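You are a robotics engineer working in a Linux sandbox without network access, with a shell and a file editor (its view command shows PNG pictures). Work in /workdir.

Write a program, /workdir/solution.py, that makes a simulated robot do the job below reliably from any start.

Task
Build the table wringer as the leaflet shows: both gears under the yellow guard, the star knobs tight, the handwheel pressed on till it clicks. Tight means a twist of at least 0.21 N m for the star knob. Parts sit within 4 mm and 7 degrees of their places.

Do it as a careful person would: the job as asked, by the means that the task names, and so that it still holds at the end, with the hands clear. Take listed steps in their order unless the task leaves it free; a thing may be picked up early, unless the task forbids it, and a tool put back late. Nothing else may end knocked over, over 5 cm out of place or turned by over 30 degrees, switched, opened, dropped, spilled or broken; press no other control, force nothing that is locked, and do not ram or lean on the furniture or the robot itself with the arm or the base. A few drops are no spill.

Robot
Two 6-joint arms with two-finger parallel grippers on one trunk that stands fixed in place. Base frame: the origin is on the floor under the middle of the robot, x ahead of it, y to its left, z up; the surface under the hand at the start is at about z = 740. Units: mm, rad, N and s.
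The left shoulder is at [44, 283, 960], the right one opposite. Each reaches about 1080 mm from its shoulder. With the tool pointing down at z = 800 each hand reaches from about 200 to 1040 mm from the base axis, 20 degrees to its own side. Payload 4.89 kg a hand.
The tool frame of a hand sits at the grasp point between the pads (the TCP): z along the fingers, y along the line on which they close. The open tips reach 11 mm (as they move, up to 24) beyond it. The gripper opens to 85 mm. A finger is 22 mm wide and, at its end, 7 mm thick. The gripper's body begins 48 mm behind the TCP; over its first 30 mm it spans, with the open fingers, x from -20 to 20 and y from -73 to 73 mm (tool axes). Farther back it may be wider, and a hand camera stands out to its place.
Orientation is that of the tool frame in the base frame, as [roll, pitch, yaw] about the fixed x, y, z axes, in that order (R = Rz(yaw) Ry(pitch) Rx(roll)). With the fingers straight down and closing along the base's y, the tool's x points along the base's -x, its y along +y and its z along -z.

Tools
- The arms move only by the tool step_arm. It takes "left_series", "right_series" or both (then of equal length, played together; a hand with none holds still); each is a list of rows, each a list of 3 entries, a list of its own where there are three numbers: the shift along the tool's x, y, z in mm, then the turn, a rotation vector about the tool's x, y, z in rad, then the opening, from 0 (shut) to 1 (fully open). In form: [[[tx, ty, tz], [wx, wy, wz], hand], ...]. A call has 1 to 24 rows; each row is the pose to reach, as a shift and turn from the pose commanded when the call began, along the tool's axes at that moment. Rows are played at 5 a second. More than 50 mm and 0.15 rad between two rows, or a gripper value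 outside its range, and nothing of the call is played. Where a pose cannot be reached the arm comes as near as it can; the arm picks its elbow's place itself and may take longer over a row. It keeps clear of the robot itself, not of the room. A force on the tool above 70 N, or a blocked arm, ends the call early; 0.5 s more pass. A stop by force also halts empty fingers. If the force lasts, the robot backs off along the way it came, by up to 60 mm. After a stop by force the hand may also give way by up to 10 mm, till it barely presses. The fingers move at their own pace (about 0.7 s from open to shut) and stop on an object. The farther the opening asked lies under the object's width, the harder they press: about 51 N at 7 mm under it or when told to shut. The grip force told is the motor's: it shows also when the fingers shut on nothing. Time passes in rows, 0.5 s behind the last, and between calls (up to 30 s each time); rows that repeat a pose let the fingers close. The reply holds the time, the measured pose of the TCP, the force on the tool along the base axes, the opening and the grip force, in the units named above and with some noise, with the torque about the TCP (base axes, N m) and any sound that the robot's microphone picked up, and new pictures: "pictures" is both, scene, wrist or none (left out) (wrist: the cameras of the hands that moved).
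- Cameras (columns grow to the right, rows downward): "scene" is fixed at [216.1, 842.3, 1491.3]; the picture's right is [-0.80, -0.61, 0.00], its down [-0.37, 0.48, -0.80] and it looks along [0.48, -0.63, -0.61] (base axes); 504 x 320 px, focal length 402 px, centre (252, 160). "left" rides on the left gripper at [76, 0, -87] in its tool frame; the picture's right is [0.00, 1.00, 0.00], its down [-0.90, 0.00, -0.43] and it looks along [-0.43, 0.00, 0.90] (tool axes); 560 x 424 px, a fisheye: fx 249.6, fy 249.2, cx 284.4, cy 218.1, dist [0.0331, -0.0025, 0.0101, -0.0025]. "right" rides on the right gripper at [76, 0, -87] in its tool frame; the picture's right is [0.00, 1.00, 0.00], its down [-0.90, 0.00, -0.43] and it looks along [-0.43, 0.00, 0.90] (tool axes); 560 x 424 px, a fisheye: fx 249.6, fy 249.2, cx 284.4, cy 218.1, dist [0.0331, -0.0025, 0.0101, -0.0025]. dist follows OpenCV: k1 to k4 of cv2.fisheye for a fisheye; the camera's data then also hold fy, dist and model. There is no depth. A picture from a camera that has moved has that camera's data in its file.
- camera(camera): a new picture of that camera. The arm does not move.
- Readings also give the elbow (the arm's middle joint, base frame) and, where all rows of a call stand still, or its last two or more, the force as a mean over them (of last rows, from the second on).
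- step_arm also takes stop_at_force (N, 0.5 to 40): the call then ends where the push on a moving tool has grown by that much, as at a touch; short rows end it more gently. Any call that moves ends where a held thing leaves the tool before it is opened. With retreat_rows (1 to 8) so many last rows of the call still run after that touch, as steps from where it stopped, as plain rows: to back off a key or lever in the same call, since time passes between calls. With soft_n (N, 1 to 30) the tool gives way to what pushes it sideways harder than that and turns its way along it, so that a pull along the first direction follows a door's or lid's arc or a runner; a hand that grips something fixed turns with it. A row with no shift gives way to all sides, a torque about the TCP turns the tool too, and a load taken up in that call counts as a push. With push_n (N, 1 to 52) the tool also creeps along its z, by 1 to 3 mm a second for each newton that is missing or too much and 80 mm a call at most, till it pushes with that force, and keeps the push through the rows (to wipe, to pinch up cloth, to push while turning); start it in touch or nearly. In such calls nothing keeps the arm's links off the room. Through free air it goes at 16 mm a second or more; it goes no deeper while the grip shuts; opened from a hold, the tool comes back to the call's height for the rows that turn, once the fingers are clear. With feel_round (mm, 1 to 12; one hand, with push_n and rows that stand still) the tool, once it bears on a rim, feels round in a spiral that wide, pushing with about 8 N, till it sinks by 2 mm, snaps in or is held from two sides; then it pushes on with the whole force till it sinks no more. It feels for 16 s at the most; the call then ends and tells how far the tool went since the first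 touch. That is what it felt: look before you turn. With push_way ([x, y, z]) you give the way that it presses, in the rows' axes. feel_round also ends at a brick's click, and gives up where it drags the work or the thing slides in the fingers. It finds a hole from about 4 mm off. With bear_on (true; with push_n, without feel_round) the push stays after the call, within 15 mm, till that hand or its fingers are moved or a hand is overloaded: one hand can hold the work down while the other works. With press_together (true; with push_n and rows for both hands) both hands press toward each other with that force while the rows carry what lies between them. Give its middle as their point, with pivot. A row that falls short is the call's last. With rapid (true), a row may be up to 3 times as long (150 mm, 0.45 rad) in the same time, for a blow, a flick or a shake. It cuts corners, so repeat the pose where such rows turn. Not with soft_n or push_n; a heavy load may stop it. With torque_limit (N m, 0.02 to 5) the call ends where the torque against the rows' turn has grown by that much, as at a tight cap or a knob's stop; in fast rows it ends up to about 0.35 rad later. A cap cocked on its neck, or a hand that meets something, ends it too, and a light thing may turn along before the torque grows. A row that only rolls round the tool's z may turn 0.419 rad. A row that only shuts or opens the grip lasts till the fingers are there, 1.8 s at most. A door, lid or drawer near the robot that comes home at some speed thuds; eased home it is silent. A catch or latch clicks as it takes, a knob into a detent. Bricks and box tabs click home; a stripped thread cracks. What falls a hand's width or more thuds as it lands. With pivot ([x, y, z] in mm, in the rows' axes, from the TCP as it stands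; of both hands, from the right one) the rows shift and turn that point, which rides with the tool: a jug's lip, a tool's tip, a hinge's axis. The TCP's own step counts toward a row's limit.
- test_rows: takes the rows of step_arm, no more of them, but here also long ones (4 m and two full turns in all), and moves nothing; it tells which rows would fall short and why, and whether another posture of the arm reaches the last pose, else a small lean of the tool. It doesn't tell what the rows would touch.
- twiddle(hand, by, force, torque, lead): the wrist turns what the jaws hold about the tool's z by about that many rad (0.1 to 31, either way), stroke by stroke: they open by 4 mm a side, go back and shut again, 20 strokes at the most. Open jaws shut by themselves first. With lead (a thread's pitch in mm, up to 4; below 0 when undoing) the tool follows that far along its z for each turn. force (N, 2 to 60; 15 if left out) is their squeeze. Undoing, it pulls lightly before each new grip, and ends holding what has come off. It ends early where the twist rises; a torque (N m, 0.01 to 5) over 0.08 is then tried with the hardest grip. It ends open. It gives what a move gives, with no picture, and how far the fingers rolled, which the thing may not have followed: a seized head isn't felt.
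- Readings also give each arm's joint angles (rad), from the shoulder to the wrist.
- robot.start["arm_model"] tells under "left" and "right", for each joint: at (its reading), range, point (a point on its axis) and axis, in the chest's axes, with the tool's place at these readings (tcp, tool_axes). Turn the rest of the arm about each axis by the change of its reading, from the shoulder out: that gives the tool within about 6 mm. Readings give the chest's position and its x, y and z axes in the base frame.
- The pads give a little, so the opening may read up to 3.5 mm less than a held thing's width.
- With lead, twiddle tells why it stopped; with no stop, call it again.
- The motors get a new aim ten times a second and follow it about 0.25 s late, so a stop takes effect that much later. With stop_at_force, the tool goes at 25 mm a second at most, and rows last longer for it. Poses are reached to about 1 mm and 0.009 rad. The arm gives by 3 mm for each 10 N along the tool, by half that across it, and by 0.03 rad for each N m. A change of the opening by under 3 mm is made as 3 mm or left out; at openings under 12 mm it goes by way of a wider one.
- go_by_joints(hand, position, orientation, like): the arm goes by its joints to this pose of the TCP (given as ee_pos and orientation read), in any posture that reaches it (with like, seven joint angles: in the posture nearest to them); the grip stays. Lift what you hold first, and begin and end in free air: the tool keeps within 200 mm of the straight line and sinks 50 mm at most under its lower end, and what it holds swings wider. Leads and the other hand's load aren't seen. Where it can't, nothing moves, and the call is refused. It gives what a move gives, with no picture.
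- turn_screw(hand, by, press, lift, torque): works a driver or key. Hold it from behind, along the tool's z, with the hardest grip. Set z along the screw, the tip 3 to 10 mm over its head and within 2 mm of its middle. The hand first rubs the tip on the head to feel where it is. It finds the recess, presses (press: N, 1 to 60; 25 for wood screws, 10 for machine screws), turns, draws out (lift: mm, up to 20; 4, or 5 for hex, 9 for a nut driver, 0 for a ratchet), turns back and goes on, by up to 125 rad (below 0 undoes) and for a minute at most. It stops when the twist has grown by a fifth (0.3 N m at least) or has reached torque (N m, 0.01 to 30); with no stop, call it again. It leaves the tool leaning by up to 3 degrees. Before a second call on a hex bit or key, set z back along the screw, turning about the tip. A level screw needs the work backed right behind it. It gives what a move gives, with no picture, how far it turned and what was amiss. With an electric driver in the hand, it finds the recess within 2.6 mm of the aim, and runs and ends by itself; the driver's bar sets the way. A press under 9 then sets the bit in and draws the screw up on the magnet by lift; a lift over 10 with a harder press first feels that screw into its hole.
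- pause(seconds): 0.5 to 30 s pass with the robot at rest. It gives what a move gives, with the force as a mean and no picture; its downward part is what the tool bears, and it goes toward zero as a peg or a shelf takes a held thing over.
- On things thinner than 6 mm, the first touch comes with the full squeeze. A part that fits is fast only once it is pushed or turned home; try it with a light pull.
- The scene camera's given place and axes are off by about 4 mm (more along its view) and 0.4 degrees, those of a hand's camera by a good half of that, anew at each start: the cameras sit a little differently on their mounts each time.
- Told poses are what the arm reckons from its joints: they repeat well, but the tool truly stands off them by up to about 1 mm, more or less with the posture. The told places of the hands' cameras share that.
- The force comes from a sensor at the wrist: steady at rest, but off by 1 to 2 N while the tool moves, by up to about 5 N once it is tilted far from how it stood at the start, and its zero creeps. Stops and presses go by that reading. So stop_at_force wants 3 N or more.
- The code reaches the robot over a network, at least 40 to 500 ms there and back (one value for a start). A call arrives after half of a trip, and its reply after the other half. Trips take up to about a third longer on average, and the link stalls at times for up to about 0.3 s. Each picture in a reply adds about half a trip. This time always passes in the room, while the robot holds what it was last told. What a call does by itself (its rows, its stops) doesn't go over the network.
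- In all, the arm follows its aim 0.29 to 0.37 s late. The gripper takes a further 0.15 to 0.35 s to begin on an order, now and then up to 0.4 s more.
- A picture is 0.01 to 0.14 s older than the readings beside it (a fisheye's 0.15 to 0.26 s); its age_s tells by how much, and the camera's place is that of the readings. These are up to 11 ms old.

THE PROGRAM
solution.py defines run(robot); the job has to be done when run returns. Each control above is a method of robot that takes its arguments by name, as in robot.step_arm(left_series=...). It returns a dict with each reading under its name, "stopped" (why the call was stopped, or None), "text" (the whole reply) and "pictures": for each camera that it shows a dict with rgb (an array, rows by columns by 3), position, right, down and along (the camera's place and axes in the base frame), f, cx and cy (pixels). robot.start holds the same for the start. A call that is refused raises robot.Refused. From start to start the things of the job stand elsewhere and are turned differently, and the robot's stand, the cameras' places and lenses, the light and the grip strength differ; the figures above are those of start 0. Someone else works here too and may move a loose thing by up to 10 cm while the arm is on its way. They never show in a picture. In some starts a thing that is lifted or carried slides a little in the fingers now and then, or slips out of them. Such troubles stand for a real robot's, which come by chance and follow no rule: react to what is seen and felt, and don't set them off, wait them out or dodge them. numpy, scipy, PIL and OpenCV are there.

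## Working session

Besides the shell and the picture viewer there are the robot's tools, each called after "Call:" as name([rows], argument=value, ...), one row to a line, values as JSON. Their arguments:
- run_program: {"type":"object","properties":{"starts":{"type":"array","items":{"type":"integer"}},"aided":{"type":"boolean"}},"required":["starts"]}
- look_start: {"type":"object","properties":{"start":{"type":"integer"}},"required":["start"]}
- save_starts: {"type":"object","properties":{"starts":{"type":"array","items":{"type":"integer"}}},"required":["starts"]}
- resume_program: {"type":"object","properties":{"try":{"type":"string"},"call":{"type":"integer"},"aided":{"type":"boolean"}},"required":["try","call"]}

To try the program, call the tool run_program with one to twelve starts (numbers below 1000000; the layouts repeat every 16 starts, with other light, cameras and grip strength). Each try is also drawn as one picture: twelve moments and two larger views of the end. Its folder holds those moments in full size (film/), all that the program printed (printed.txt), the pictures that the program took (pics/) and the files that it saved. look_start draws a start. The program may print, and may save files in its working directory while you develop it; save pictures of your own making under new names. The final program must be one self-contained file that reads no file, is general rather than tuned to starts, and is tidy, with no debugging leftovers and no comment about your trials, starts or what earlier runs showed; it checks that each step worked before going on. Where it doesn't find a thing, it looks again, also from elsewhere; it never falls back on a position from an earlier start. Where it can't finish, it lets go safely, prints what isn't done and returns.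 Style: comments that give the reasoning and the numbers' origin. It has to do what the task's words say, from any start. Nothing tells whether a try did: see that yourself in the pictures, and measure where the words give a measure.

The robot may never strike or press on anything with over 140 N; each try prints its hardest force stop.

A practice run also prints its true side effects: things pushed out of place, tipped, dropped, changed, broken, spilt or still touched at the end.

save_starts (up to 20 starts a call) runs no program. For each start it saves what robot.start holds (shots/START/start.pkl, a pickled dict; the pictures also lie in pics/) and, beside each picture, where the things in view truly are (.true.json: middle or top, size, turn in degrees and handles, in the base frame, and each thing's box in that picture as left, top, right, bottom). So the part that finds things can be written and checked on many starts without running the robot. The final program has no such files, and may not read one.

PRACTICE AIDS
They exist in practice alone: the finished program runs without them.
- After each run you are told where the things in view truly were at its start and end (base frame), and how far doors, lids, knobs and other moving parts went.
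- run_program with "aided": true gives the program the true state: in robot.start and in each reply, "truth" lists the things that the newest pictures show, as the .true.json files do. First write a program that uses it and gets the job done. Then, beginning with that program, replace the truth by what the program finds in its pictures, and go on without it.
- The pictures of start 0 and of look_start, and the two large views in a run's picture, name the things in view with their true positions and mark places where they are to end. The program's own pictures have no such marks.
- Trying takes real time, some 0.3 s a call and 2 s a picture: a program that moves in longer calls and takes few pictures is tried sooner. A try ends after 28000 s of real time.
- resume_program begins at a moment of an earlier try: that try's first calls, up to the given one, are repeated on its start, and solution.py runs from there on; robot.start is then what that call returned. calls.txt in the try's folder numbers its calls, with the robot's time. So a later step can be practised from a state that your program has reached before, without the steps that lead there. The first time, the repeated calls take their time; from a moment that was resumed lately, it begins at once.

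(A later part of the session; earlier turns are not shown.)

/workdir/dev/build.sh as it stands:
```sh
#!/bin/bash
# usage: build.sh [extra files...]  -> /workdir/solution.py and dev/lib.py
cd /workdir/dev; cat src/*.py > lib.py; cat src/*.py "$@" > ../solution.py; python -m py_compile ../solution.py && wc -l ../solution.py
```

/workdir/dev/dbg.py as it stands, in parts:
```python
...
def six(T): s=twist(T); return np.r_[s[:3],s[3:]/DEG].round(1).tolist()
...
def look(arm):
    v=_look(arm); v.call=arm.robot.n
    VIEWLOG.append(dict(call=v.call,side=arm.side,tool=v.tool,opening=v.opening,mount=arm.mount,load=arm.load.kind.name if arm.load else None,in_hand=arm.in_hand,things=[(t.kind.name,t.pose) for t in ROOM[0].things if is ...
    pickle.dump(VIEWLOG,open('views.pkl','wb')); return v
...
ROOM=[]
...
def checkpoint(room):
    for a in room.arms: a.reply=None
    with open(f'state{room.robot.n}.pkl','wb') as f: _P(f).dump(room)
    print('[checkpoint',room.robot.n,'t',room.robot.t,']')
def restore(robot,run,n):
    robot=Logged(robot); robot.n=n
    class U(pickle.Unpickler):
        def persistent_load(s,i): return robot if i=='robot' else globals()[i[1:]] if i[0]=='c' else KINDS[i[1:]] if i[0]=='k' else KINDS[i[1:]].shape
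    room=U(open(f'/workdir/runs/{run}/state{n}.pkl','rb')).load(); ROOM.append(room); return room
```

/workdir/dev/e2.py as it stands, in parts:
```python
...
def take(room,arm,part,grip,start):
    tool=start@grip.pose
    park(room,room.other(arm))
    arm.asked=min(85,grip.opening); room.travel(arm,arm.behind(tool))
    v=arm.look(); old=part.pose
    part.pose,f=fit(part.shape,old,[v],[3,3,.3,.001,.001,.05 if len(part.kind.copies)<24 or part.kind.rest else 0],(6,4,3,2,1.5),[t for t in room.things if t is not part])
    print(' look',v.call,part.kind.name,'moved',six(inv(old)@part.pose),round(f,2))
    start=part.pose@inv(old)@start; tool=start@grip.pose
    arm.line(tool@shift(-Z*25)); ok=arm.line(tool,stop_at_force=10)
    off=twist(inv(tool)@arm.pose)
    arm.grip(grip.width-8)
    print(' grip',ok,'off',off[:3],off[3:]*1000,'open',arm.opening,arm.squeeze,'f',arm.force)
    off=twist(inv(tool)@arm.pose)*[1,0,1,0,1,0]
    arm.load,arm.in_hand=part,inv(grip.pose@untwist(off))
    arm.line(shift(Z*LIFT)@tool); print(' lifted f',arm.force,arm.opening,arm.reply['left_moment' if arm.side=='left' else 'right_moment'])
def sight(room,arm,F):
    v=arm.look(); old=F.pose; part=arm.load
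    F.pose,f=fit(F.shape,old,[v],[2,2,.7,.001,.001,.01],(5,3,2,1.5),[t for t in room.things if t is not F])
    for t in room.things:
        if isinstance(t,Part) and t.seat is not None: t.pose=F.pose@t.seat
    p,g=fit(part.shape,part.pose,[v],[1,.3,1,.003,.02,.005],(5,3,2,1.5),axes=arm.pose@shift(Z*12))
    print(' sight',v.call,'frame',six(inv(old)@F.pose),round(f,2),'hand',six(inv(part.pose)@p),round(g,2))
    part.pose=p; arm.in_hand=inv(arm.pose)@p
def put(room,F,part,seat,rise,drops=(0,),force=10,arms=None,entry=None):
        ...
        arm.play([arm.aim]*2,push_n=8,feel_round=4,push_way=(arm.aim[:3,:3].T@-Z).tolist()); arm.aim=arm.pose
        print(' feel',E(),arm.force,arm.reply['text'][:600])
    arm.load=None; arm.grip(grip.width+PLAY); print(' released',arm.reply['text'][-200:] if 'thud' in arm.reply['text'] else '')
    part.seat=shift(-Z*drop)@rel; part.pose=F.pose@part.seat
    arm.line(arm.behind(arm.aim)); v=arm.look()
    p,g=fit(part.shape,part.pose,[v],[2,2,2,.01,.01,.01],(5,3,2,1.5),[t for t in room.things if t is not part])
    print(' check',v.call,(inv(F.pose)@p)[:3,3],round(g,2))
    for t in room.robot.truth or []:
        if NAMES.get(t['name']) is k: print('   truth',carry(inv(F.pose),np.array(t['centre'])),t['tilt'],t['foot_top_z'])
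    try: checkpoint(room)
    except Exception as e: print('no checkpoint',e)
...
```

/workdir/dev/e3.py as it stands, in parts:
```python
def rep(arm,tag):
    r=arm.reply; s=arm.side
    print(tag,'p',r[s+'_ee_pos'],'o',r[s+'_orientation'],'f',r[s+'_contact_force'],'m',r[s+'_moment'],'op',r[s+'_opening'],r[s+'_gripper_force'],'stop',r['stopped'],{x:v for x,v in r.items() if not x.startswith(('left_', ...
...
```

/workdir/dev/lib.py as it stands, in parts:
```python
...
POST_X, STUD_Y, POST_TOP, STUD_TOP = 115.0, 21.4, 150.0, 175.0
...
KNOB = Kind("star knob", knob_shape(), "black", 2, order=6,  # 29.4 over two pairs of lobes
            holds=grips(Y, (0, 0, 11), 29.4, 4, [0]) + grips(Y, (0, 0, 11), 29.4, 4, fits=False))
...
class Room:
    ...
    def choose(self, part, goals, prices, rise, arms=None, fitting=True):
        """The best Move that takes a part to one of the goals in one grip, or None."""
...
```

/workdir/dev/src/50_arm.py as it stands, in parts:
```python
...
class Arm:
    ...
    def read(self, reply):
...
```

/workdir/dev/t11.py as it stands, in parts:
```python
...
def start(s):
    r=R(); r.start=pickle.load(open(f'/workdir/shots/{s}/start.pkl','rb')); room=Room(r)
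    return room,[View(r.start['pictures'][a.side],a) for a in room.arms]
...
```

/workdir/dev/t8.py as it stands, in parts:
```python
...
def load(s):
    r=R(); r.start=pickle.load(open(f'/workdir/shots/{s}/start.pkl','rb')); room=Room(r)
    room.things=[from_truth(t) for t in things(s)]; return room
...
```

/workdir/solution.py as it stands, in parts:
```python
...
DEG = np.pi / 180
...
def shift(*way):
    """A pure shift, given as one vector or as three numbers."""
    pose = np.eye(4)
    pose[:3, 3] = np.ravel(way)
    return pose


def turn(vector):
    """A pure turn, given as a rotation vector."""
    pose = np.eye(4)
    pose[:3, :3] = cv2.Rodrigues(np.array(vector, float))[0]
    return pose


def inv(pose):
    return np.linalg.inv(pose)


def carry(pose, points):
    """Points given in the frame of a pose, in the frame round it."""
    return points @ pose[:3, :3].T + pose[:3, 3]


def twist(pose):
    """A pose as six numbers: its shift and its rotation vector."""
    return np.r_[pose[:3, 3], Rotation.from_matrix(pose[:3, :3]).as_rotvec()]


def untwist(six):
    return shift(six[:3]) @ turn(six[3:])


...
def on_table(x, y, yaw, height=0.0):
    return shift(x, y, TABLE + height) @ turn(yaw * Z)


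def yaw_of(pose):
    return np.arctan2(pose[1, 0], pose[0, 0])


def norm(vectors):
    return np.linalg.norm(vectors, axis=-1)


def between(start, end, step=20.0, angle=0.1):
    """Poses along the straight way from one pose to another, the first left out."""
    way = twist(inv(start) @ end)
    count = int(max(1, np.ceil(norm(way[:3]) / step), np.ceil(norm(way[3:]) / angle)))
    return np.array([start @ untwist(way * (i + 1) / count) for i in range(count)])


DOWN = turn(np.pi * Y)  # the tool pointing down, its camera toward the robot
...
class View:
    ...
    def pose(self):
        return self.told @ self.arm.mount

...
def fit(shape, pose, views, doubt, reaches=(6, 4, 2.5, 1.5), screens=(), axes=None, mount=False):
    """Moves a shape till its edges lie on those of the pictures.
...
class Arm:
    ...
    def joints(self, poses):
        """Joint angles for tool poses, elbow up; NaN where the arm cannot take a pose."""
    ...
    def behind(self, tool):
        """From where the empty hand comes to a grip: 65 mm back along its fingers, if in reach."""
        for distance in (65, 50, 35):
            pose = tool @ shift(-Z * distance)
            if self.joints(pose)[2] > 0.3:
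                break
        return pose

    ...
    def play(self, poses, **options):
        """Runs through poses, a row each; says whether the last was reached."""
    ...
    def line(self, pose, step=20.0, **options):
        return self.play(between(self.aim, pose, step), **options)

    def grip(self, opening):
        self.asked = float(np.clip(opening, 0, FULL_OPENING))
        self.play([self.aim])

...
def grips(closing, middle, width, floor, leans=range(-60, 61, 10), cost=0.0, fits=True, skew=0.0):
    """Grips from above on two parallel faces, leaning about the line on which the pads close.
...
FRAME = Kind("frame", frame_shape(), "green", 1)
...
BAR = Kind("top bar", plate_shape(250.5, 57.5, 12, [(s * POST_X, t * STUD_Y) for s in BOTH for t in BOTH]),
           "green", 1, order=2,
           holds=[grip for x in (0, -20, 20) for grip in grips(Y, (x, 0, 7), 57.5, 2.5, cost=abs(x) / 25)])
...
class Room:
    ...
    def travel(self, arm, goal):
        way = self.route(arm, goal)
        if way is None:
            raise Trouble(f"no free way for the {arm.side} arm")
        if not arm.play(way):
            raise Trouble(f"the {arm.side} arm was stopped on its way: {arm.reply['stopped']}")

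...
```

View /workdir/view/a.png

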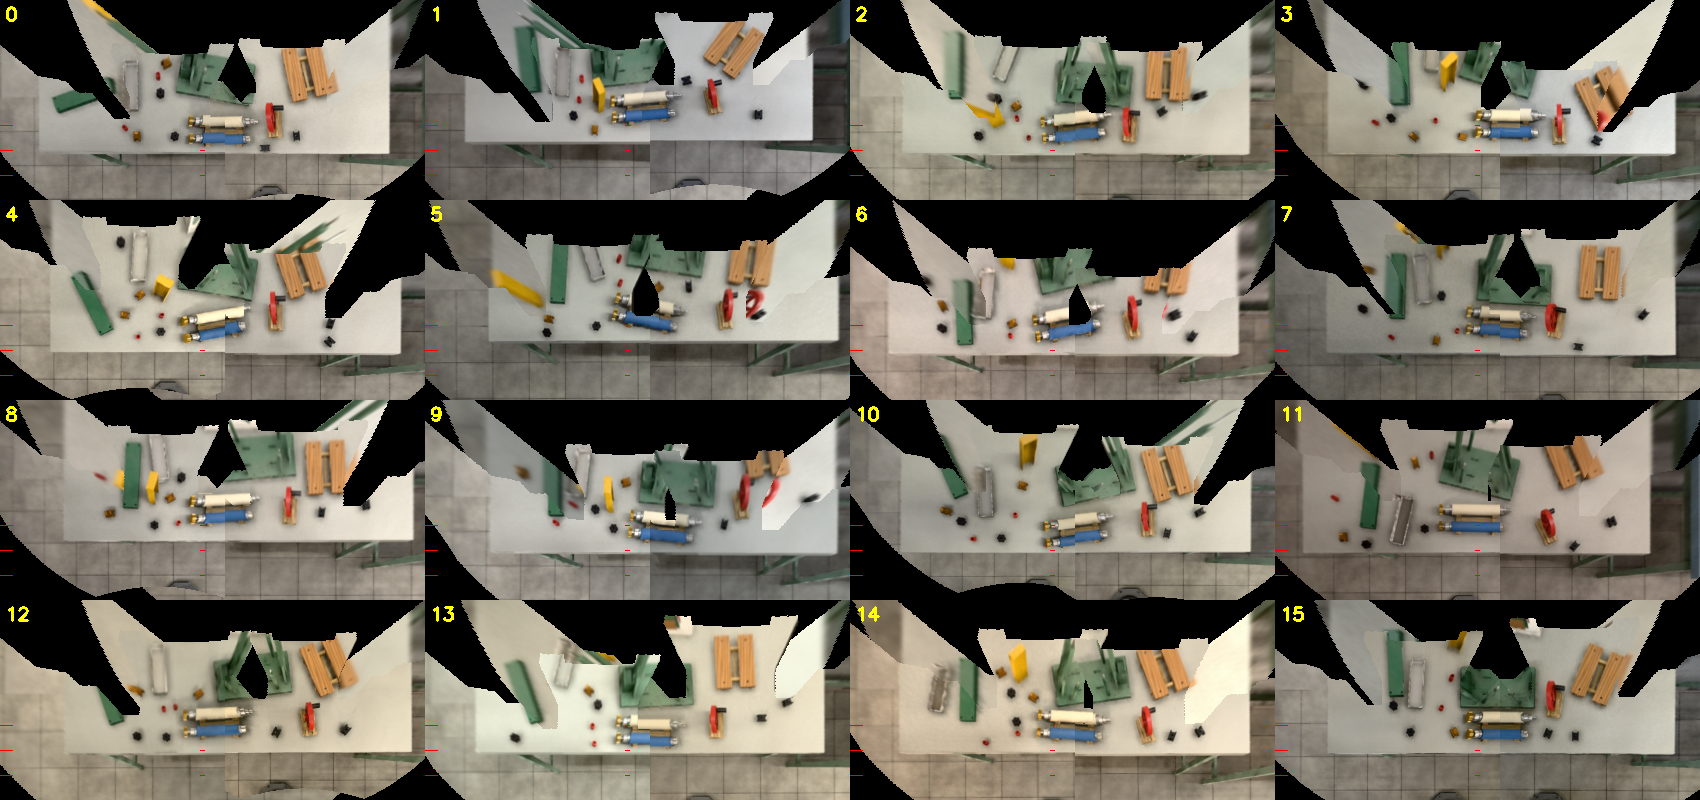

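```bash
cd /workdir/dev; cat > e4.py <<'E'
def tr(robot,F,*names):
    for t in robot.truth:
        if any(n in t['name'] for n in names): print('   truth',t['name'],t['centre'],carry(inv(F.pose),np.array(t['centre'])),t['tilt'],t['yaw'],t['foot_top_z'])
def setframe(room,F,P):
    F.pose=P
    for t in room.things:
        if isinstance(t,Part) and t.seat is not None: t.pose=F.pose@t.seat
def refit(room,arm,F,d=3):
    v=arm.look(); old=F.pose
    P,f=fit(F.shape,old,[v],[d,d,.7,.001,.001,.005*d],(8,5,3,2,1.5),[t for t in room.things if t is not F]); setframe(room,F,P)
    print(' refit',v.call,arm.side,six(inv(old)@P),round(f,2),six(P))
def run(robot):
    room=restore(robot,'014_start13',396); robot=room.robot; room.table_edge=587
    get=lambda k:[p for p in room.things if getattr(p,'kind',0) is k and p.seat is None]; F=get(FRAME)[0]
    bar=[p for p in room.things if getattr(p,'kind',0) is BAR][0]; arm=room.left
    g=[g for g in grips(Y,(0,0,157),57.5,152.5,[-20]) if (F.pose@g.pose)[1,0]>0][0]
    tool=F.pose@g.pose; print(six(tool),arm.joints(tool))
    arm.asked=70; room.travel(arm,arm.behind(tool)); arm.line(tool@shift(-Z*20)); arm.line(tool,stop_at_force=10); arm.grip(45); rep(arm,'grip')
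    P=F.pose; y0=yaw_of(P)
    way=[on_table(P[0,3],P[1,3]+d,y0) for d in (5,10,20,40,80,160,250,330)]+[on_table(800,300,-110*DEG),on_table(780,300,-135*DEG),on_table(770,300,-160*DEG),on_table(760,300,-180*DEG),on_table(747,300,-180*DEG)]
    for W in way:
        ok=arm.play(between(arm.aim,W@g.pose,10,.05)); print(ok,'lag',six(inv(W@g.pose)@arm.pose),'f',arm.force,'m',arm.reply['left_moment'],arm.opening)
        if not ok: rep(arm,'stop'); break
    setframe(room,F,W); arm.grip(70); rep(arm,'open'); arm.line(arm.behind(arm.aim)); refit(room,arm,F); tr(robot,F,'frame','bar','guard')
    room.travel(arm,shift(760,330,1000)@DOWN@turn(Z*1.2)); refit(room,arm,F); tr(robot,F,'frame','bar','guard','roller')
    checkpoint(room)
E
./build.sh dbg.py e2.py e3.py e4.py; cat > mock.py <<'E'
# kinematic stand-in for the robot: no contacts, blank pictures
import sys,pickle; sys.path.insert(0,'/workdir')
import solution as S, numpy as np
from scipy.spatial.transform import Rotation
class Mock:
    Refused=RuntimeError
    def __init__(s,start): s.start=pickle.load(open(f'/workdir/shots/{start}/start.pkl','rb')); s.start['truth']=[]; s.t=0
    def reply(s):
        o=dict(t=round(s.t,1),stopped=None,text='')
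        for a in S.ROOM[0].arms:
            P=getattr(a,'_p',a.aim); o.update({a.side+'_ee_pos':P[:3,3].round(1).tolist(),a.side+'_orientation':Rotation.from_matrix(P[:3,:3]).as_euler('xyz').tolist(),a.side+'_contact_force':[0,0,0],a.side+'_moment':[0,0,0],a.side+'_opening':a.asked,a.side+'_gripper_force':0})
        return o
    def step_arm(s,**k):
        for a in S.ROOM[0].arms:
            rows=k.get(a.side+'_series')
            if rows:
                assert len(rows)<=24; last=a.aim
                for r in rows:
                    P=a.aim@S.untwist(np.r_[r[0],r[1]]); d=S.twist(S.inv(last)@P); last=P
                    assert S.norm(d[:3])<=50 and S.norm(d[3:])<=.15,d
                    if np.isnan(a.joints(P)).any(): print('UNREACHABLE',a.side,S.six(P))
                a._p=P; s.t+=.2*len(rows)+1
        return s.reply()
    def twiddle(s,**k): o=s.reply(); o['stopped']='the twist at the wrist rose'; return o
    def pause(s,**k): return s.reply()
    def camera(s,camera): p=dict(s.start['pictures'][camera]); p['rgb']=p['rgb']*0; return dict(pictures={camera:p})
if __name__=='__main__':
    import os; os.makedirs('/tmp/m',exist_ok=True); os.chdir('/tmp/m'); S.run(Mock(int(sys.argv[1])))
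E
python mock.py 13 | cut -c1-200
```

```text
1083 ../solution.py
[850.8, -32.3, 914.9, 113.0, 119.3, -20.0] [ 0.28  1.05  0.62  1.79  1.24 -1.21]
grip p [850.8, -32.3, 914.9] o [-3.1407240593882406, 0.3495464259073331, 1.6244961349479343] f [0, 0, 0] m [0, 0, 0] op 45.0 0 stop None {'t': 5.6}
True lag [0.0, -0.0, -0.0, 0.0, -0.0, -0.0] f [0 0 0] m [0, 0, 0] 45.0
True lag [0.0, -0.0, -0.0, 0.0, -0.0, -0.0] f [0 0 0] m [0, 0, 0] 45.0
True lag [0.0, -0.0, -0.0, 0.0, -0.0, -0.0] f [0 0 0] m [0, 0, 0] 45.0
True lag [0.0, -0.0, -0.0, 0.0, -0.0, -0.0] f [0 0 0] m [0, 0, 0] 45.0
True lag [0.0, -0.0, -0.0, 0.0, -0.0, -0.0] f [0 0 0] m [0, 0, 0] 45.0
True lag [0.0, -0.0, -0.0, 0.0, -0.0, -0.0] f [0 0 0] m [0, 0, 0] 45.0
True lag [0.0, -0.0, -0.0, 0.0, -0.0, -0.0] f [0 0 0] m [0, 0, 0] 45.0
True lag [0.0, -0.0, -0.0, 0.0, -0.0, -0.0] f [0 0 0] m [0, 0, 0] 45.0
True lag [0.0, -0.0, -0.0, -0.0, -0.0, 0.0] f [0 0 0] m [0, 0, 0] 45.0
True lag [0.1, -0.0, -0.0, -0.0, -0.0, -0.0] f [0 0 0] m [0, 0, 0] 45.0
True lag [0.0, 0.0, -0.0, -0.0, -0.0, 0.0] f [0 0 0] m [0, 0, 0] 45.0
UNREACHABLE left [770.6, 300.9, 914.7, 175.3, 13.1, -30.9]
UNREACHABLE left [769.2, 300.6, 914.7, 176.1, 8.8, -31.0]
UNREACHABLE left [767.8, 300.3, 914.7, 176.7, 4.4, -31.2]
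UNREACHABLE left [766.4, 300.0, 914.7, 177.3, -0.0, -31.3]
True lag [-0.0, 0.0, 0.0, -0.0, -0.0, 0.0] f [0 0 0] m [0, 0, 0] 45.0
UNREACHABLE left [759.9, 300.0, 914.7, 177.3, 0.0, -31.3]
UNREACHABLE left [753.4, 300.0, 914.7, 177.3, 0.0, -31.3]
True lag [-0.0, 0.0, 0.0, -0.0, -0.0, 0.0] f [0 0 0] m [0, 0, 0] 45.0
UNREACHABLE left [753.4, 300.0, 914.7, 177.3, 0.0, -31.3]
open p [753.4, 300.0, 914.7] o [3.141592653589793, 0.34906585039886595, 0.0] f [0, 0, 0] m [0, 0, 0] op 70.0 0 stop None {'t': 34.6}
UNREACHABLE left [759.4, 300.0, 931.2, 177.3, 0.0, -31.3]
UNREACHABLE left [765.4, 300.0, 947.6, 177.3, 0.0, -31.3]
 refit 416 left [0.0, 0.0, 0.0, 0.0, 0.0, 0.0] 0.0 [747.0, 300.0, 740.0, -0.0, -0.0, -180.0]Traceback (most recent call last):
  File "/workdir/dev/mock.py", line 28, in <module>
    import os; os.makedirs('/tmp/m',exist_ok=True); os.chdir('/tmp/m'); S.run(Mock(int(sys.argv[1])))
                                                                        ~~~~~^^^^^^^^^^^^^^^^^^^^^^^^
  File "/workdir/solution.py", line 1082, in run
    room.travel(arm,shift(760,330,1000)@DOWN@turn(Z*1.2)); refit(room,arm,F); tr(robot,F,'frame','bar','guard','roller')
    ~~~~~~~~~~~^^^^^^^^^^^^^^^^^^^^^^^^^^^^^^^^^^^^^^^^^^
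  File "/workdir/solution.py", line 800, in travel
    raise Trouble(f"no free way for the {arm.side} arm")
solution.Trouble: no free way for the left arm
```

```bash
cd /workdir/dev; sed -i 's/if (F.pose@g.pose)\[1,0\]>0\]/if (F.pose@g.pose)[1,0]<0]/' e4.py; ./build.sh dbg.py e2.py e3.py e4.py; python mock.py 13 | grep -v lag | cut -c1-200
```

```text
1083 ../solution.py
[850.8, -32.3, 914.9, 119.7, -113.4, 21.1] [0.28 1.05 0.62 1.79 1.24 1.93]
grip p [850.8, -32.3, 914.9] o [3.1407240593882406, -0.34954642590733287, -1.5170965186418588] f [0, 0, 0] m [0, 0, 0] op 45.0 0 stop None {'t': 12.2}
open p [753.4, 300.0, 914.7] o [-3.141592653589793, -0.34906585039886595, -3.141592653589793] f [0, 0, 0] m [0, 0, 0] op 70.0 0 stop None {'t': 41.2}
 refit 417 left [0.0, 0.0, 0.0, 0.0, 0.0, 0.0] 0.0 [747.0, 300.0, 740.0, -0.0, -0.0, -180.0]
 refit 419 left [0.0, 0.0, 0.0, 0.0, 0.0, 0.0] 0.0 [747.0, 300.0, 740.0, -0.0, -0.0, -180.0]
[checkpoint 419 t 46.2 ]
```

Call:
resume_program(try="014_start13", call=396, aided=true)

```text
start 13: the program ran to its end; ended at 858 s after 21 calls; force stops 0; side effects: none; picture: runs/015_start13/film.png
truly, at the start (base frame, mm): wringer frame middle [851.0, -24.0, 827.0], turned -87.0 degrees; drip pan middle [938.0, 333.0, 748.0], turned -14.0 degrees; bronze bearing block middle [829.0, 245.0, 750.0], turned 141.0 degrees; black pressure block middle [784.0, -543.0, 754.0], turned -157.0 degrees; red spring middle [687.0, 231.0, 750.0], turned -79.0 degrees; bronze bearing block middle [1015.0, -16.0, 750.0], turned -122.0 degrees; black pressure block middle [723.0, -444.0, 754.0], turned 1.0 degrees; red spring middle [619.0, 224.0, 750.0], turned -4.0 degrees; cream roller middle [695.0, -7.0, 766.0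], turned -1.0 degrees; blue roller middle [632.0, 7.0, 766.0], turned -1.0 degrees; feed board middle [937.0, -295.0, 756.0], turned 3.0 degrees; feed board middle [941.0, -385.0, 756.0], turned 3.0 degrees; yellow gear guard middle [972.0, 160.0, 784.0], turned -6.0 degrees; top bar middle [828.0, 489.0, 746.0], turned -161.0 degrees; star knob middle [769.0, 209.0, 749.0], turned 135.0 degrees; star knob middle [641.0, 531.0, 749.0], turned 71.0 degrees
truly, at the end (base frame, mm): wringer frame middle [800.0, 302.0, 827.0], turned -106.0 degrees; drip pan middle [795.0, 288.0, 762.0], turned -106.0 degrees; bronze bearing block middle [764.0, 178.0, 786.0], turned -106.0 degrees; black pressure block middle [764.0, 178.0, 865.0], turned 74.0 degrees; red spring middle [764.0, 178.0, 880.0], turned -60.0 degrees; cream roller middle [795.0, 285.0, 805.0], turned -19.0 degrees; blue roller middle [799.0, 299.0, 841.0], turned -20.0 degrees; feed board middle [937.0, -295.0, 756.0], turned 3.0 degrees; feed board middle [941.0, -385.0, 756.0], turned 3.0 degrees; yellow gear guard middle [835.0, 423.0, 822.0], turned -106.0 degrees; top bar middle [796.0, 288.0, 896.0], turned 74.0 degrees; star knob middle [849.0, 392.0, 911.0], turned 123.0 degrees; star knob middle [641.0, 531.0, 749.0], turned 71.0 degrees; red handwheel middle [699.0, -280.0, 793.0], turned 179.0 degrees; wheel stand middle [697.0, -267.0, 752.0], turned -91.0 degrees; roller rest middle [664.0, -5.0, 747.0], turned -90.0 degrees
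914.9, 119.7, -113.4, 21.1] [0.28 1.05 0.62 1.79 1.24 1.93]
grip p [851.4, -31.8, 915.5] o [3.14, -0.349, -1.522] f [2.5, 1.1, 3.0] m [0.15, -0.04, -0.08] op 58.1 46.8 stop None {'t': 828.1}
True lag [4.3, -0.4, 0.8, -0.2, 0.2, 0.4] f [  8.5 -10.2   2.6] m [-0.12, 0.07, 0.31] 58.1
True lag [8.9, -0.2, 2.4, -0.2, 0.5, 0.4] f [ 13.8 -22.9   2.3] m [-0.08, -0.14, 0.2] 58.1
True lag [11.3, 2.0, 3.6, -0.2, 1.4, 0.6] f [  8.7 -30.3   1.6] m [-0.31, 0.6, -0.08] 58.1
True lag [12.8, 3.4, 3.9, -0.4, 1.6, 0.8] f [  1.2 -31.8   2.9] m [-0.29, -0.06, -0.06] 58.1
True lag [13.5, 3.6, 4.1, -0.4, 1.6, 0.9] f [ -1.  -32.2   4. ] m [-0.34, 0.04, -0.18] 58.1
True lag [13.2, 2.9, 3.9, -0.4, 1.6, 0.9] f [  0.5 -31.    3.9] m [-0.28, 0.19, -0.36] 58.1
True lag [13.2, 2.1, 4.0, -0.4, 1.6, 0.8] f [ -0.5 -32.2   5.6] m [-0.32, 0.44, -0.4] 58.1
True lag [13.3, 1.2, 4.1, -0.5, 1.6, 0.8] f [  3.3 -31.4   0.9] m [-0.7, -0.11, 0.21] 58.1
True lag [5.5, -5.3, 1.7, 0.7, 0.7, -1.7] f [  8.7 -19.1   3. ] m [0.03, 0.3, 1.16] 59.7
False lag [-0.8, -1.8, -11.6, 2.0, -1.2, -0.1] f [-0.7  0.5  3.8] m [-0.03, -0.05, -0.02] 44.8
stop p [789.2, 306.6, 925.3] o [-3.108, -0.328, -2.354] f [-0.7, 0.5, 3.8] m [-0.03, -0.05, -0.02] op 44.8 0.1 stop stopped in row 9 (left hand): the held thing left the tool; the commanded pose is now the measured one {'t': 848.4}
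open p [789.3, 306.6, 924.3] o [-3.112, -0.33, -2.356] f [0.4, -0.2, 0.9] m [0.02, 0.0, -0.01] op 70.7 0.1 stop None {'t': 849.8}
 refit 414 left [0.5, -1.0, 0.1, 0.0, 0.0, -0.5] 0.05 [778.9, 300.4, 740.1, 0.0, -0.0, -135.5]
   truth wringer frame [800.0, 302.0, 827.0] [-16.12  13.64  86.94] 0 -106.0 [740.0, 915.0]
   truth yellow gear guard [835.0, 423.0, 822.0] [-125.93  -48.06   81.94] 0 -106.0 [778.0, 867.0]
   truth top bar [796.0, 288.0, 896.0] [ -3.45  20.81 155.94] 0 74.0 [890.0, 902.0]
 refit 417 left [-4.7, -0.8, 0.1, 0.0, 0.0, -0.1] 0.1 [781.7, 304.3, 740.2, 0.0, 0.0, -135.6]
   truth wringer frame [800.0, 302.0, 827.0] [-11.42  14.45  86.83] 0 -106.0 [740.0, 915.0]
   truth cream roller [795.0, 285.0, 805.0] [ 4.06 23.08 64.83] 89 -19.0 [783.0, 828.0]
   truth blue roller [799.0, 299.0, 841.0] [ -8.6   15.89 100.83] 90 -20.0 [820.0, 862.0]
   truth yellow gear guard [835.0, 423.0, 822.0] [-121.13  -47.43   81.83] 0 -106.0 [778.0, 867.0]
   truth top bar [796.0, 288.0, 896.0] [  1.24  21.64 155.83] 0 74.0 [890.0, 902.0]
   truth roller rest [664.0, -5.0, 747.0] [300.64 138.4    6.84] 0 -90.0 [740.0, 754.0]
[checkpoint 417 t 858.0 ]
```

```bash
cd /workdir/dev; cat > e5.py <<'E'
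def knob(room,F,part,s):
    robot=room.robot; seat=shift(s*115,-s*STUD_Y,162)
    goals=np.array([F.pose@seat@turn(Z*a*DEG) for a in range(0,360,15)]); pr=np.zeros(len(goals))
    cost,arm,grip,start,goal=room.choose(part,goals,pr,30); rel=inv(F.pose)@goal
    take(room,arm,part,grip,start)
    at=lambda h: F.pose@shift(Z*h)@rel@inv(arm.in_hand)
    E=lambda:(shift(-seat[:3,3])@inv(F.pose)@part.pose)[:3,3]
    room.travel(arm,at(30)); sight(room,arm,F); arm.line(at(17)); print(E())
    arm.line(at(3),3,stop_at_force=5); print(' touch',E()); rep(arm,'touch')
    if E()[2]>9: arm.play([arm.aim]*2,push_n=8,feel_round=3); arm.aim=arm.pose; print(' feel',E()); rep(arm,'feel')
    for i in range(6):
        arm.reply=robot.twiddle(hand=arm.side,by=31,lead=1.0,torque=.35); arm.read(arm.reply); arm.aim=arm.pose; print(' twiddle',E()); rep(arm,'tw')
        if arm.reply['stopped']: break
    arm.load=None; arm.asked=45; part.seat=rel; part.pose=F.pose@rel; arm.line(arm.behind(arm.aim)); arm.look(); tr(robot,F,'knob'); checkpoint(room)
def run(robot):
    room=restore(robot,'015_start13',417); robot=room.robot
    get=lambda k:[p for p in room.things if getattr(p,'kind',0) is k and p.seat is None]; F=get(FRAME)[0]; arm=room.left
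    setframe(room,F,on_table(795.8,287.7,-106*DEG)); refit(room,arm,F)
    knob(room,F,get(KNOB)[0],1)
    g=[g for g in grips(Y,(-8,0,153),57.5,140,[0]) if (F.pose@g.pose)[1,0]<0][0]
    tool=F.pose@g.pose; print(six(tool),arm.joints(tool))
    arm.asked=70; room.travel(arm,arm.behind(tool)); arm.line(tool@shift(-Z*20)); arm.line(tool,stop_at_force=10); arm.grip(0); rep(arm,'grip'); checkpoint(room)
    for h in (4,8,11,14,17,20,23):
        ok=arm.line(shift(Z*h)@tool,2); print(h,ok,'lag',six(inv(tool)@arm.pose),'f',arm.force,'m',arm.reply['left_moment'],arm.opening,arm.squeeze)
        if not ok: break
        if (arm.pose-tool)[2,3]>4: break
    arm.look(); tr(robot,F,'frame','bar')
    way=[on_table(780,300,-135*DEG),on_table(770,300,-160*DEG),on_table(760,300,-180*DEG),on_table(747,300,-180*DEG)]
    for W in way:
        T=shift(Z*h)@W@g.pose
        ok=arm.play(between(arm.aim,T,10,.05)); print(ok,'lag',six(inv(T)@arm.pose),'f',arm.force,'m',arm.reply['left_moment'],arm.opening)
        if not ok: rep(arm,'stop'); break
    arm.line(W@g.pose,3); rep(arm,'down')
    setframe(room,F,W); arm.grip(70); rep(arm,'open'); arm.line(arm.behind(arm.aim)); refit(room,arm,F); tr(robot,F,'frame','bar','guard')
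    room.travel(arm,shift(760,330,1000)@DOWN@turn(Z*1.2)); refit(room,arm,F); tr(robot,F,'frame','bar','guard','roller')
    checkpoint(room)
E
./build.sh dbg.py e2.py e3.py e4.py e5.py; python mock.py 13 | grep -v lag | cut -c1-150
```

```text
1119 ../solution.py
 refit 418 left [0.0, 0.0, 0.0, 0.0, 0.0, -0.0] 0.0 [795.8, 287.7, 740.0, -0.0, -0.0, -106.0]
 look 420 star knob moved [0.0, 0.0, 0.0, 0.0, 0.0, 0.0] 0.0
 grip True off [ 0.   -0.    0.04] [ 0. -0. -0.] open 21.4 0 f [0 0 0]
 lifted f [0 0 0] 21.4 [0, 0, 0]
 sight 426 frame [0.0, 0.0, 0.0, 0.0, 0.0, -0.0] 0.0 hand [-0.0, -0.0, 0.0, -0.0, -0.0, -0.0] 0.0
[-0.04 -0.04 17.  ]
 touch [-0.04 -0.04  3.  ]
touch p [743.5, 183.1, 932.9] o [-3.141592653589793, 0.0, -2.635447170511438] f [0, 0, 0] m [0, 0, 0] op 21.4 0 stop None {'t': 16.4}
 twiddle [-0.04 -0.04  3.  ]
tw p [743.5, 183.1, 932.9] o [-3.141592653589793, 0.0, -2.635447170511438] f [0, 0, 0] m [0, 0, 0] op 21.4 0 stop the twist at the wrist rose {'t': 16
[checkpoint 431 t 18.2 ]
[798.0, 295.4, 901.6, 108.3, -143.8, -0.0] [-0.01  0.69  1.25  1.95  1.57  1.28]
grip p [798.0, 295.4, 901.6] o [-3.141592653589793, 0.0, -1.8500490071139895] f [0, 0, 0] m [0, 0, 0] op 0.0 0 stop None {'t': 24.6}
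[checkpoint 435 t 24.6 ]
down p [755.0, 300.0, 901.6] o [-3.141592653589793, 0.0, -3.141592653589793] f [0, 0, 0] m [0, 0, 0] op 0.0 0 stop None {'t': 38.8}
open p [755.0, 300.0, 901.6] o [-3.141592653589793, 0.0, -3.141592653589793] f [0, 0, 0] m [0, 0, 0] op 70.0 0 stop None {'t': 40.0}
 refit 446 left [0.0, 0.0, 0.0, 0.0, 0.0, 0.0] 0.0 [747.0, 300.0, 740.0, -0.0, -0.0, -180.0]
 refit 448 left [0.0, 0.0, 0.0, 0.0, 0.0, 0.0] 0.0 [747.0, 300.0, 740.0, -0.0, -0.0, -180.0]
[checkpoint 448 t 45.0 ]
```

Call:
resume_program(try="015_start13", call=417, aided=true)

```text
start 13: the program ran to its end; ended at 1091 s after 39 calls; force stops 0; side effects: none; picture: runs/016_start13/film.png
truly, at the start (base frame, mm): wringer frame middle [851.0, -24.0, 827.0], turned -87.0 degrees; drip pan middle [938.0, 333.0, 748.0], turned -14.0 degrees; bronze bearing block middle [829.0, 245.0, 750.0], turned 141.0 degrees; black pressure block middle [784.0, -543.0, 754.0], turned -157.0 degrees; red spring middle [687.0, 231.0, 750.0], turned -79.0 degrees; bronze bearing block middle [1015.0, -16.0, 750.0], turned -122.0 degrees; black pressure block middle [723.0, -444.0, 754.0], turned 1.0 degrees; red spring middle [619.0, 224.0, 750.0], turned -4.0 degrees; cream roller middle [695.0, -7.0, 766.0], turned -1.0 degrees; blue roller middle [632.0, 7.0, 766.0], turned -1.0 degrees; feed board middle [937.0, -295.0, 756.0], turned 3.0 degrees; feed board middle [941.0, -385.0, 756.0], turned 3.0 degrees; yellow gear guard middle [972.0, 160.0, 784.0], turned -6.0 degrees; top bar middle [828.0, 489.0, 746.0], turned -161.0 degrees; star knob middle [769.0, 209.0, 749.0], turned 135.0 degrees; star knob middle [641.0, 531.0, 749.0], turned 71.0 degrees
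truly, at the end (base frame, mm): wringer frame middle [760.0, 300.0, 827.0], turned -180.0 degrees; drip pan middle [745.0, 301.0, 762.0], turned -180.0 degrees; bronze bearing block middle [859.0, 300.0, 786.0], turned 0.0 degrees; black pressure block middle [860.0, 301.0, 864.0], turned -180.0 degrees; red spring middle [860.0, 301.0, 879.0], turned -164.0 degrees; bronze bearing block middle [630.0, 299.0, 786.0], turned -180.0 degrees; cream roller middle [742.0, 300.0, 805.0], turned -92.0 degrees; blue roller middle [757.0, 301.0, 841.0], turned -92.0 degrees; feed board middle [937.0, -295.0, 756.0], turned 3.0 degrees; feed board middle [941.0, -385.0, 756.0], turned 3.0 degrees; yellow gear guard middle [885.0, 301.0, 822.0], turned -180.0 degrees; top bar middle [745.0, 300.0, 896.0], turned 0.0 degrees; star knob middle [860.0, 279.0, 911.0], turned 49.0 degrees; star knob middle [630.0, 321.0, 911.0], turned -156.0 degrees; red handwheel middle [699.0, -280.0, 793.0], turned 179.0 degrees; wheel stand middle [697.0, -267.0, 752.0], turned -91.0 degrees
] f [ 6.6 -0.7  0.7] m [0.31, 1.14, -0.15] 58.1 46.4
8 True lag [-0.2, -0.8, -0.9, -0.1, -0.1, 0.2] f [ 13.6  -1.3 -12.9] m [0.31, 0.19, -0.08] 58.1 45.9
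11 True lag [-0.1, -0.8, -1.3, -0.2, -0.1, 0.2] f [ 11.9  -1.4 -19.1] m [0.34, -0.81, -0.01] 58.1 46.8
14 True lag [-0.1, -0.8, -1.4, -0.3, 0.0, 0.2] f [ 12.8  -0.6 -19.7] m [0.0, 0.57, -0.08] 58.1 46.2
17 True lag [-0.1, -0.8, -1.5, -0.2, 0.0, 0.2] f [ 13.1  -1.  -25.3] m [0.2, -0.04, -0.04] 58.1 46.5
20 True lag [-0.1, -0.6, -1.6, -0.2, 0.0, 0.2] f [ 13.1  -0.4 -30.8] m [0.04, -0.15, -0.15] 58.1 45.8
23 True lag [-0.2, 0.5, -1.8, 0.2, 0.0, 0.2] f [ 12.4  -0.2 -37.3] m [0.07, -0.47, -0.17] 58.1 46.5
   truth wringer frame [799.0, 302.0, 828.0] [-14.53   0.23  87.38] 0 -106.0 [740.0, 916.0]
   truth top bar [794.0, 289.0, 897.0] [ -0.67  -1.   156.38] 0 74.0 [890.0, 903.0]
True lag [-0.3, 0.5, 18.1, -0.3, 0.2, -2.3] f [ -1.6   0.3 -45.5] m [0.16, -0.17, 1.09] 59.7
True lag [-0.6, 0.5, 16.9, 0.0, 0.1, -1.8] f [  0.9   0.7 -45.6] m [0.08, 0.0, 1.1] 59.7
True lag [-1.0, 0.9, 15.3, -0.2, 0.2, -2.3] f [  2.2   0.5 -41.6] m [-0.02, 0.21, 1.29] 59.7
True lag [0.5, 0.0, 9.8, -0.0, 0.5, -1.5] f [  0.5  -0.8 -56.2] m [-0.16, 0.07, -0.12] 58.1
down p [753.4, 299.9, 915.2] o [3.138, -0.005, -3.138] f [-13.8, 0.7, -9.0] m [0.97, 0.31, 0.66] op 58.1 46.4 stop None {'t': 1083.0}
open p [752.4, 299.9, 916.4] o [3.14, -0.004, -3.138] f [0.7, -0.6, 1.2] m [0.08, 0.03, 0.02] op 70.5 0.0 stop None {'t': 1085.4}
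 refit 454 left [2.2, -0.1, 0.6, -0.0, -0.0, 0.4] 0.71 [744.8, 300.1, 740.6, -0.0, 0.0, -179.6]
   truth wringer frame [760.0, 300.0, 827.0] [-15.2    0.22  86.4 ] 0 -180.0 [740.0, 915.0]
   truth yellow gear guard [885.0, 301.0, 822.0] [-140.21    0.1    81.42] 0 -180.0 [778.0, 867.0]
   truth top bar [745.0, 300.0, 896.0] [ -0.19   0.11 155.4 ] 0 0.0 [890.0, 902.0]
 refit 456 left [-0.7, -0.4, 0.3, -0.0, 0.0, 0.0] 0.53 [745.5, 300.5, 740.9, -0.0, 0.0, -179.6]
   truth wringer frame [760.0, 300.0, 827.0] [-14.48   0.64  86.11] 0 -180.0 [740.0, 915.0]
   truth cream roller [742.0, 300.0, 805.0] [ 3.52  0.51 64.11] 90 -92.0 [783.0, 828.0]
   truth blue roller [757.0, 301.0, 841.0] [-11.49  -0.38 100.11] 90 -92.0 [820.0, 862.0]
   truth yellow gear guard [885.0, 301.0, 822.0] [-139.48    0.59   81.13] 0 -180.0 [778.0, 867.0]
   truth top bar [745.0, 300.0, 896.0] [  0.53   0.52 155.11] 0 0.0 [890.0, 902.0]
   truth roller rest [664.0, -5.0, 747.0] [ 83.82 304.91   6.13] 0 -90.0 [740.0, 754.0]
[checkpoint 456 t 1090.7 ]
```

```bash
cd /workdir; cut -c1-330 runs/016_start13/printed.txt | head -40
```

```text
 refit 418 left [-0.9, -0.4, 0.2, -0.0, 0.0, -0.1] 0.62 [795.7, 288.7, 740.2, -0.0, 0.0, -106.1]
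 look 420 star knob moved [-0.1, 0.7, 0.0, -0.0, -0.0, -0.0] 0.67
 grip True off [-0.3   1.31 -1.02] [-1.59  2.   -0.01] open 31.6 40.7 f [-0.1 -0.5  1.3]
 lifted f [-0.2 -0.6  0.4] 31.6 [0.09, -0.08, 0.01]
 sight 426 frame [0.8, -0.8, 0.4, -0.0, 0.0, 0.0] 0.6 hand [-0.5, -0.1, 0.4, -0.0, 0.1, 0.0] 0.31
[-0.37  0.06 16.66]
 touch [-0.05  0.6   5.86]
touch p [742.9, 183.3, 937.0] o [-3.138, -0.007, -2.642] f [0.8, -0.8, -0.8] m [0.01, -0.13, 0.05] op 31.6 41.6 stop stopped in row 5 (left hand): the force on the tool changed by as much as was asked; the commanded pose now lies on the row's line, as far along as the tool got {'t': 876.6}
 twiddle [0.19 0.45 4.06]
tw p [742.9, 183.5, 935.2] o [3.138, -0.002, 0.34] f [0.3, -0.3, 0.4] m [0.03, -0.03, 0.01] op 47.2 0.0 stop None {'t': 944.4, 'fingers rolled': 19.024, 'strokes': 7}
 twiddle [-0.05  0.53  2.46]
tw p [743.1, 183.3, 933.6] o [-3.131, -0.005, 0.337] f [0.2, -0.3, 0.6] m [0.03, -0.04, 0.02] op 47.5 0.1 stop None {'t': 1009.0, 'fingers rolled': 15.708, 'strokes': 6}
 twiddle [-0.45  0.73  2.06]
tw p [742.9, 183.8, 933.2] o [3.136, -0.009, 1.469] f [0.2, -0.7, 0.5] m [0.09, -0.03, 0.02] op 46.7 0.1 stop the twist at the wrist rose to the torque asked for {'t': 1047.2, 'fingers rolled': 5.341, 'strokes': 4}
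   truth star knob [848.0, 392.0, 911.0] [-114.59   22.37  170.37] 0 123.0 [902.0, 921.0]
   truth star knob [743.0, 183.0, 911.0] [115.3  -20.66 170.4 ] 0 -83.0 [902.0, 921.0]
[checkpoint 433 t 1048.9 ]
[797.0, 295.8, 902.2, 108.2, -143.8, -0.0] [-0.01  0.69  1.26  1.95  1.57  1.28]
grip p [797.8, 295.8, 902.7] o [-3.137, 0.002, -1.854] f [3.7, 1.0, 1.0] m [-0.07, -1.32, -0.16] op 58.1 46.6 stop None {'t': 1061.6}
[checkpoint 438 t 1061.6 ]
4 True lag [-0.2, -0.8, -0.5, 0.1, -0.2, 0.2] f [ 6.6 -0.7  0.7] m [0.31, 1.14, -0.15] 58.1 46.4
8 True lag [-0.2, -0.8, -0.9, -0.1, -0.1, 0.2] f [ 13.6  -1.3 -12.9] m [0.31, 0.19, -0.08] 58.1 45.9
11 True lag [-0.1, -0.8, -1.3, -0.2, -0.1, 0.2] f [ 11.9  -1.4 -19.1] m [0.34, -0.81, -0.01] 58.1 46.8
14 True lag [-0.1, -0.8, -1.4, -0.3, 0.0, 0.2] f [ 12.8  -0.6 -19.7] m [0.0, 0.57, -0.08] 58.1 46.2
17 True lag [-0.1, -0.8, -1.5, -0.2, 0.0, 0.2] f [ 13.1  -1.  -25.3] m [0.2, -0.04, -0.04] 58.1 46.5
20 True lag [-0.1, -0.6, -1.6, -0.2, 0.0, 0.2] f [ 13.1  -0.4 -30.8] m [0.04, -0.15, -0.15] 58.1 45.8
23 True lag [-0.2, 0.5, -1.8, 0.2, 0.0, 0.2] f [ 12.4  -0.2 -37.3] m [0.07, -0.47, -0.17] 58.1 46.5
   truth wringer frame [799.0, 302.0, 828.0] [-14.53   0.23  87.38] 0 -106.0 [740.0, 916.0]
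   truth top bar [794.0, 289.0, 897.0] [ -0.67  -1.   156.38] 0 74.0 [890.0, 903.0]
True lag [-0.3, 0.5, 18.1, -0.3, 0.2, -2.3] f [ -1.6   0.3 -45.5] m [0.16, -0.17, 1.09] 59.7
True lag [-0.6, 0.5, 16.9, 0.0, 0.1, -1.8] f [  0.9   0.7 -45.6] m [0.08, 0.0, 1.1] 59.7
True lag [-1.0, 0.9, 15.3, -0.2, 0.2, -2.3] f [  2.2   0.5 -41.6] m [-0.02, 0.21, 1.29] 59.7
True lag [0.5, 0.0, 9.8, -0.0, 0.5, -1.5] f [  0.5  -0.8 -56.2] m [-0.16, 0.07, -0.12] 58.1
down p [753.4, 299.9, 915.2] o [3.138, -0.005, -3.138] f [-13.8, 0.7, -9.0] m [0.97, 0.31, 0.66] op 58.1 46.4 stop None {'t': 1083.0}
open p [752.4, 299.9, 916.4] o [3.14, -0.004, -3.138] f [0.7, -0.6, 1.2] m [0.08, 0.03, 0.02] op 70.5 0.0 stop None {'t': 1085.4}
 refit 454 left [2.2, -0.1, 0.6, -0.0, -0.0, 0.4] 0.71 [744.8, 300.1, 740.6, -0.0, 0.0, -179.6]
   truth wringer frame [760.0, 300.0, 827.0] [-15.2    0.22  86.4 ] 0 -180.0 [740.0, 915.0]
   truth yellow gear guard [885.0, 301.0, 822.0] [-140.21    0.1    81.42] 0 -180.0 [778.0, 867.0]
   truth top bar [745.0, 300.0, 896.0] [ -0.19   0.11 155.4 ] 0 0.0 [890.0, 902.0]
 refit 456 left [-0.7, -0.4, 0.3, -0.0, 0.0, 0.0] 0.53 [745.5, 300.5, 740.9, -0.0, 0.0, -179.6]
```

```bash
cd /workdir; tail -22 runs/016_start13/trace.txt | cut -c1-260; tail -5 runs/016_start13/calls.txt | cut -c1-400; cd dev; python vw.py 016_start13 446,454,456
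```

```text
435 t=1056.2 step_arm {'left_series': 6} p=[796.2, 296.3, 967.2] f=[0.4, -1.1, 0.6] m=[0.16, -0.01, 0.02] o=70.7 g=0.1 stop=None {}
436 t=1057.7 step_arm {'left_series': 3} p=[796.6, 296.0, 922.4] f=[0.4, -0.8, 1.0] m=[0.1, -0.01, 0.02] o=70.7 g=0.1 stop=None {}
437 t=1059.3 step_arm {'left_series': 1, 'stop_at_force': 10} p=[796.2, 296.1, 902.0] f=[0.3, -0.2, 1.0] m=[0.01, -0.01, 0.03] o=70.7 g=0.0 stop=None {}
438 t=1061.6 step_arm {'left_series': 1} p=[797.8, 295.8, 902.7] f=[3.7, 1.0, 1.0] m=[-0.07, -1.32, -0.16] o=58.1 g=46.6 stop=None {}
439 t=1063.0 step_arm {'left_series': 3} p=[797.8, 295.7, 902.7] f=[6.6, -0.7, 0.7] m=[0.31, 1.14, -0.15] o=58.1 g=46.4 stop=None {}
440 t=1064.5 step_arm {'left_series': 3} p=[797.8, 295.7, 903.1] f=[13.6, -1.3, -12.9] m=[0.31, 0.19, -0.08] o=58.1 g=45.9 stop=None {}
441 t=1065.7 step_arm {'left_series': 2} p=[797.8, 295.6, 903.5] f=[11.9, -1.4, -19.1] m=[0.34, -0.81, -0.01] o=58.1 g=46.8 stop=None {}
442 t=1067.0 step_arm {'left_series': 2} p=[797.8, 295.6, 903.6] f=[12.8, -0.6, -19.7] m=[0.0, 0.57, -0.08] o=58.1 g=46.2 stop=None {}
443 t=1068.3 step_arm {'left_series': 2} p=[797.8, 295.6, 903.7] f=[13.1, -1.0, -25.3] m=[0.2, -0.04, -0.04] o=58.1 g=46.5 stop=None {}
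444 t=1069.5 step_arm {'left_series': 2} p=[797.6, 295.7, 903.8] f=[13.1, -0.4, -30.8] m=[0.04, -0.15, -0.15] o=58.1 g=45.8 stop=None {}
445 t=1070.8 step_arm {'left_series': 2} p=[796.6, 296.1, 904.0] f=[12.4, -0.2, -37.3] m=[0.07, -0.47, -0.17] o=58.1 g=46.5 stop=None {}
446 t=1070.8 camera {'camera': 'left'}  stop=None {}
447 t=1074.3 step_arm {'left_series': 11} p=[785.5, 306.2, 906.5] f=[-1.6, 0.3, -45.5] m=[0.16, -0.17, 1.09] o=59.7 g=47.0 stop=None {}
448 t=1076.9 step_arm {'left_series': 9} p=[777.9, 303.4, 907.7] f=[0.9, 0.7, -45.6] m=[0.08, 0.0, 1.1] o=59.7 g=46.4 stop=None {}
449 t=1079.2 step_arm {'left_series': 7} p=[769.0, 300.9, 909.3] f=[2.2, 0.5, -41.6] m=[-0.02, 0.21, 1.29] o=59.7 g=46.7 stop=None {}
450 t=1080.5 step_arm {'left_series': 2} p=[754.5, 300.0, 914.8] f=[0.5, -0.8, -56.2] m=[-0.16, 0.07, -0.12] o=58.1 g=45.1 stop=None {}
451 t=1083.0 step_arm {'left_series': 8} p=[753.4, 299.9, 915.2] f=[-13.8, 0.7, -9.0] m=[0.97, 0.31, 0.66] o=58.1 g=46.4 stop=None {}
452 t=1085.4 step_arm {'left_series': 1} p=[752.4, 299.9, 916.4] f=[0.7, -0.6, 1.2] m=[0.08, 0.03, 0.02] o=70.5 g=0.0 stop=None {}
453 t=1087.1 step_arm {'left_series': 4} p=[754.5, 300.2, 966.4] f=[0.4, -0.6, 0.4] m=[0.07, 0.0, 0.0] o=70.5 g=0.2 stop=None {}
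454 t=1087.1 camera {'camera': 'left'}  stop=None {}
455 t=1090.7 step_arm {'left_series': 11} p=[759.3, 330.0, 1000.6] f=[0.2, -0.9, 0.3] m=[0.13, -0.03, 0.0] o=70.5 g=0.0 stop=None {}
456 t=1090.7 camera {'camera': 'left'}  stop=None {}
452 1085.4 s step_arm
453 1087.1 s step_arm
454 1087.4 s camera
455 1090.7 s step_arm
456 1091.0 s camera
[418, 420, 426, 433, 446, 454, 456]
```

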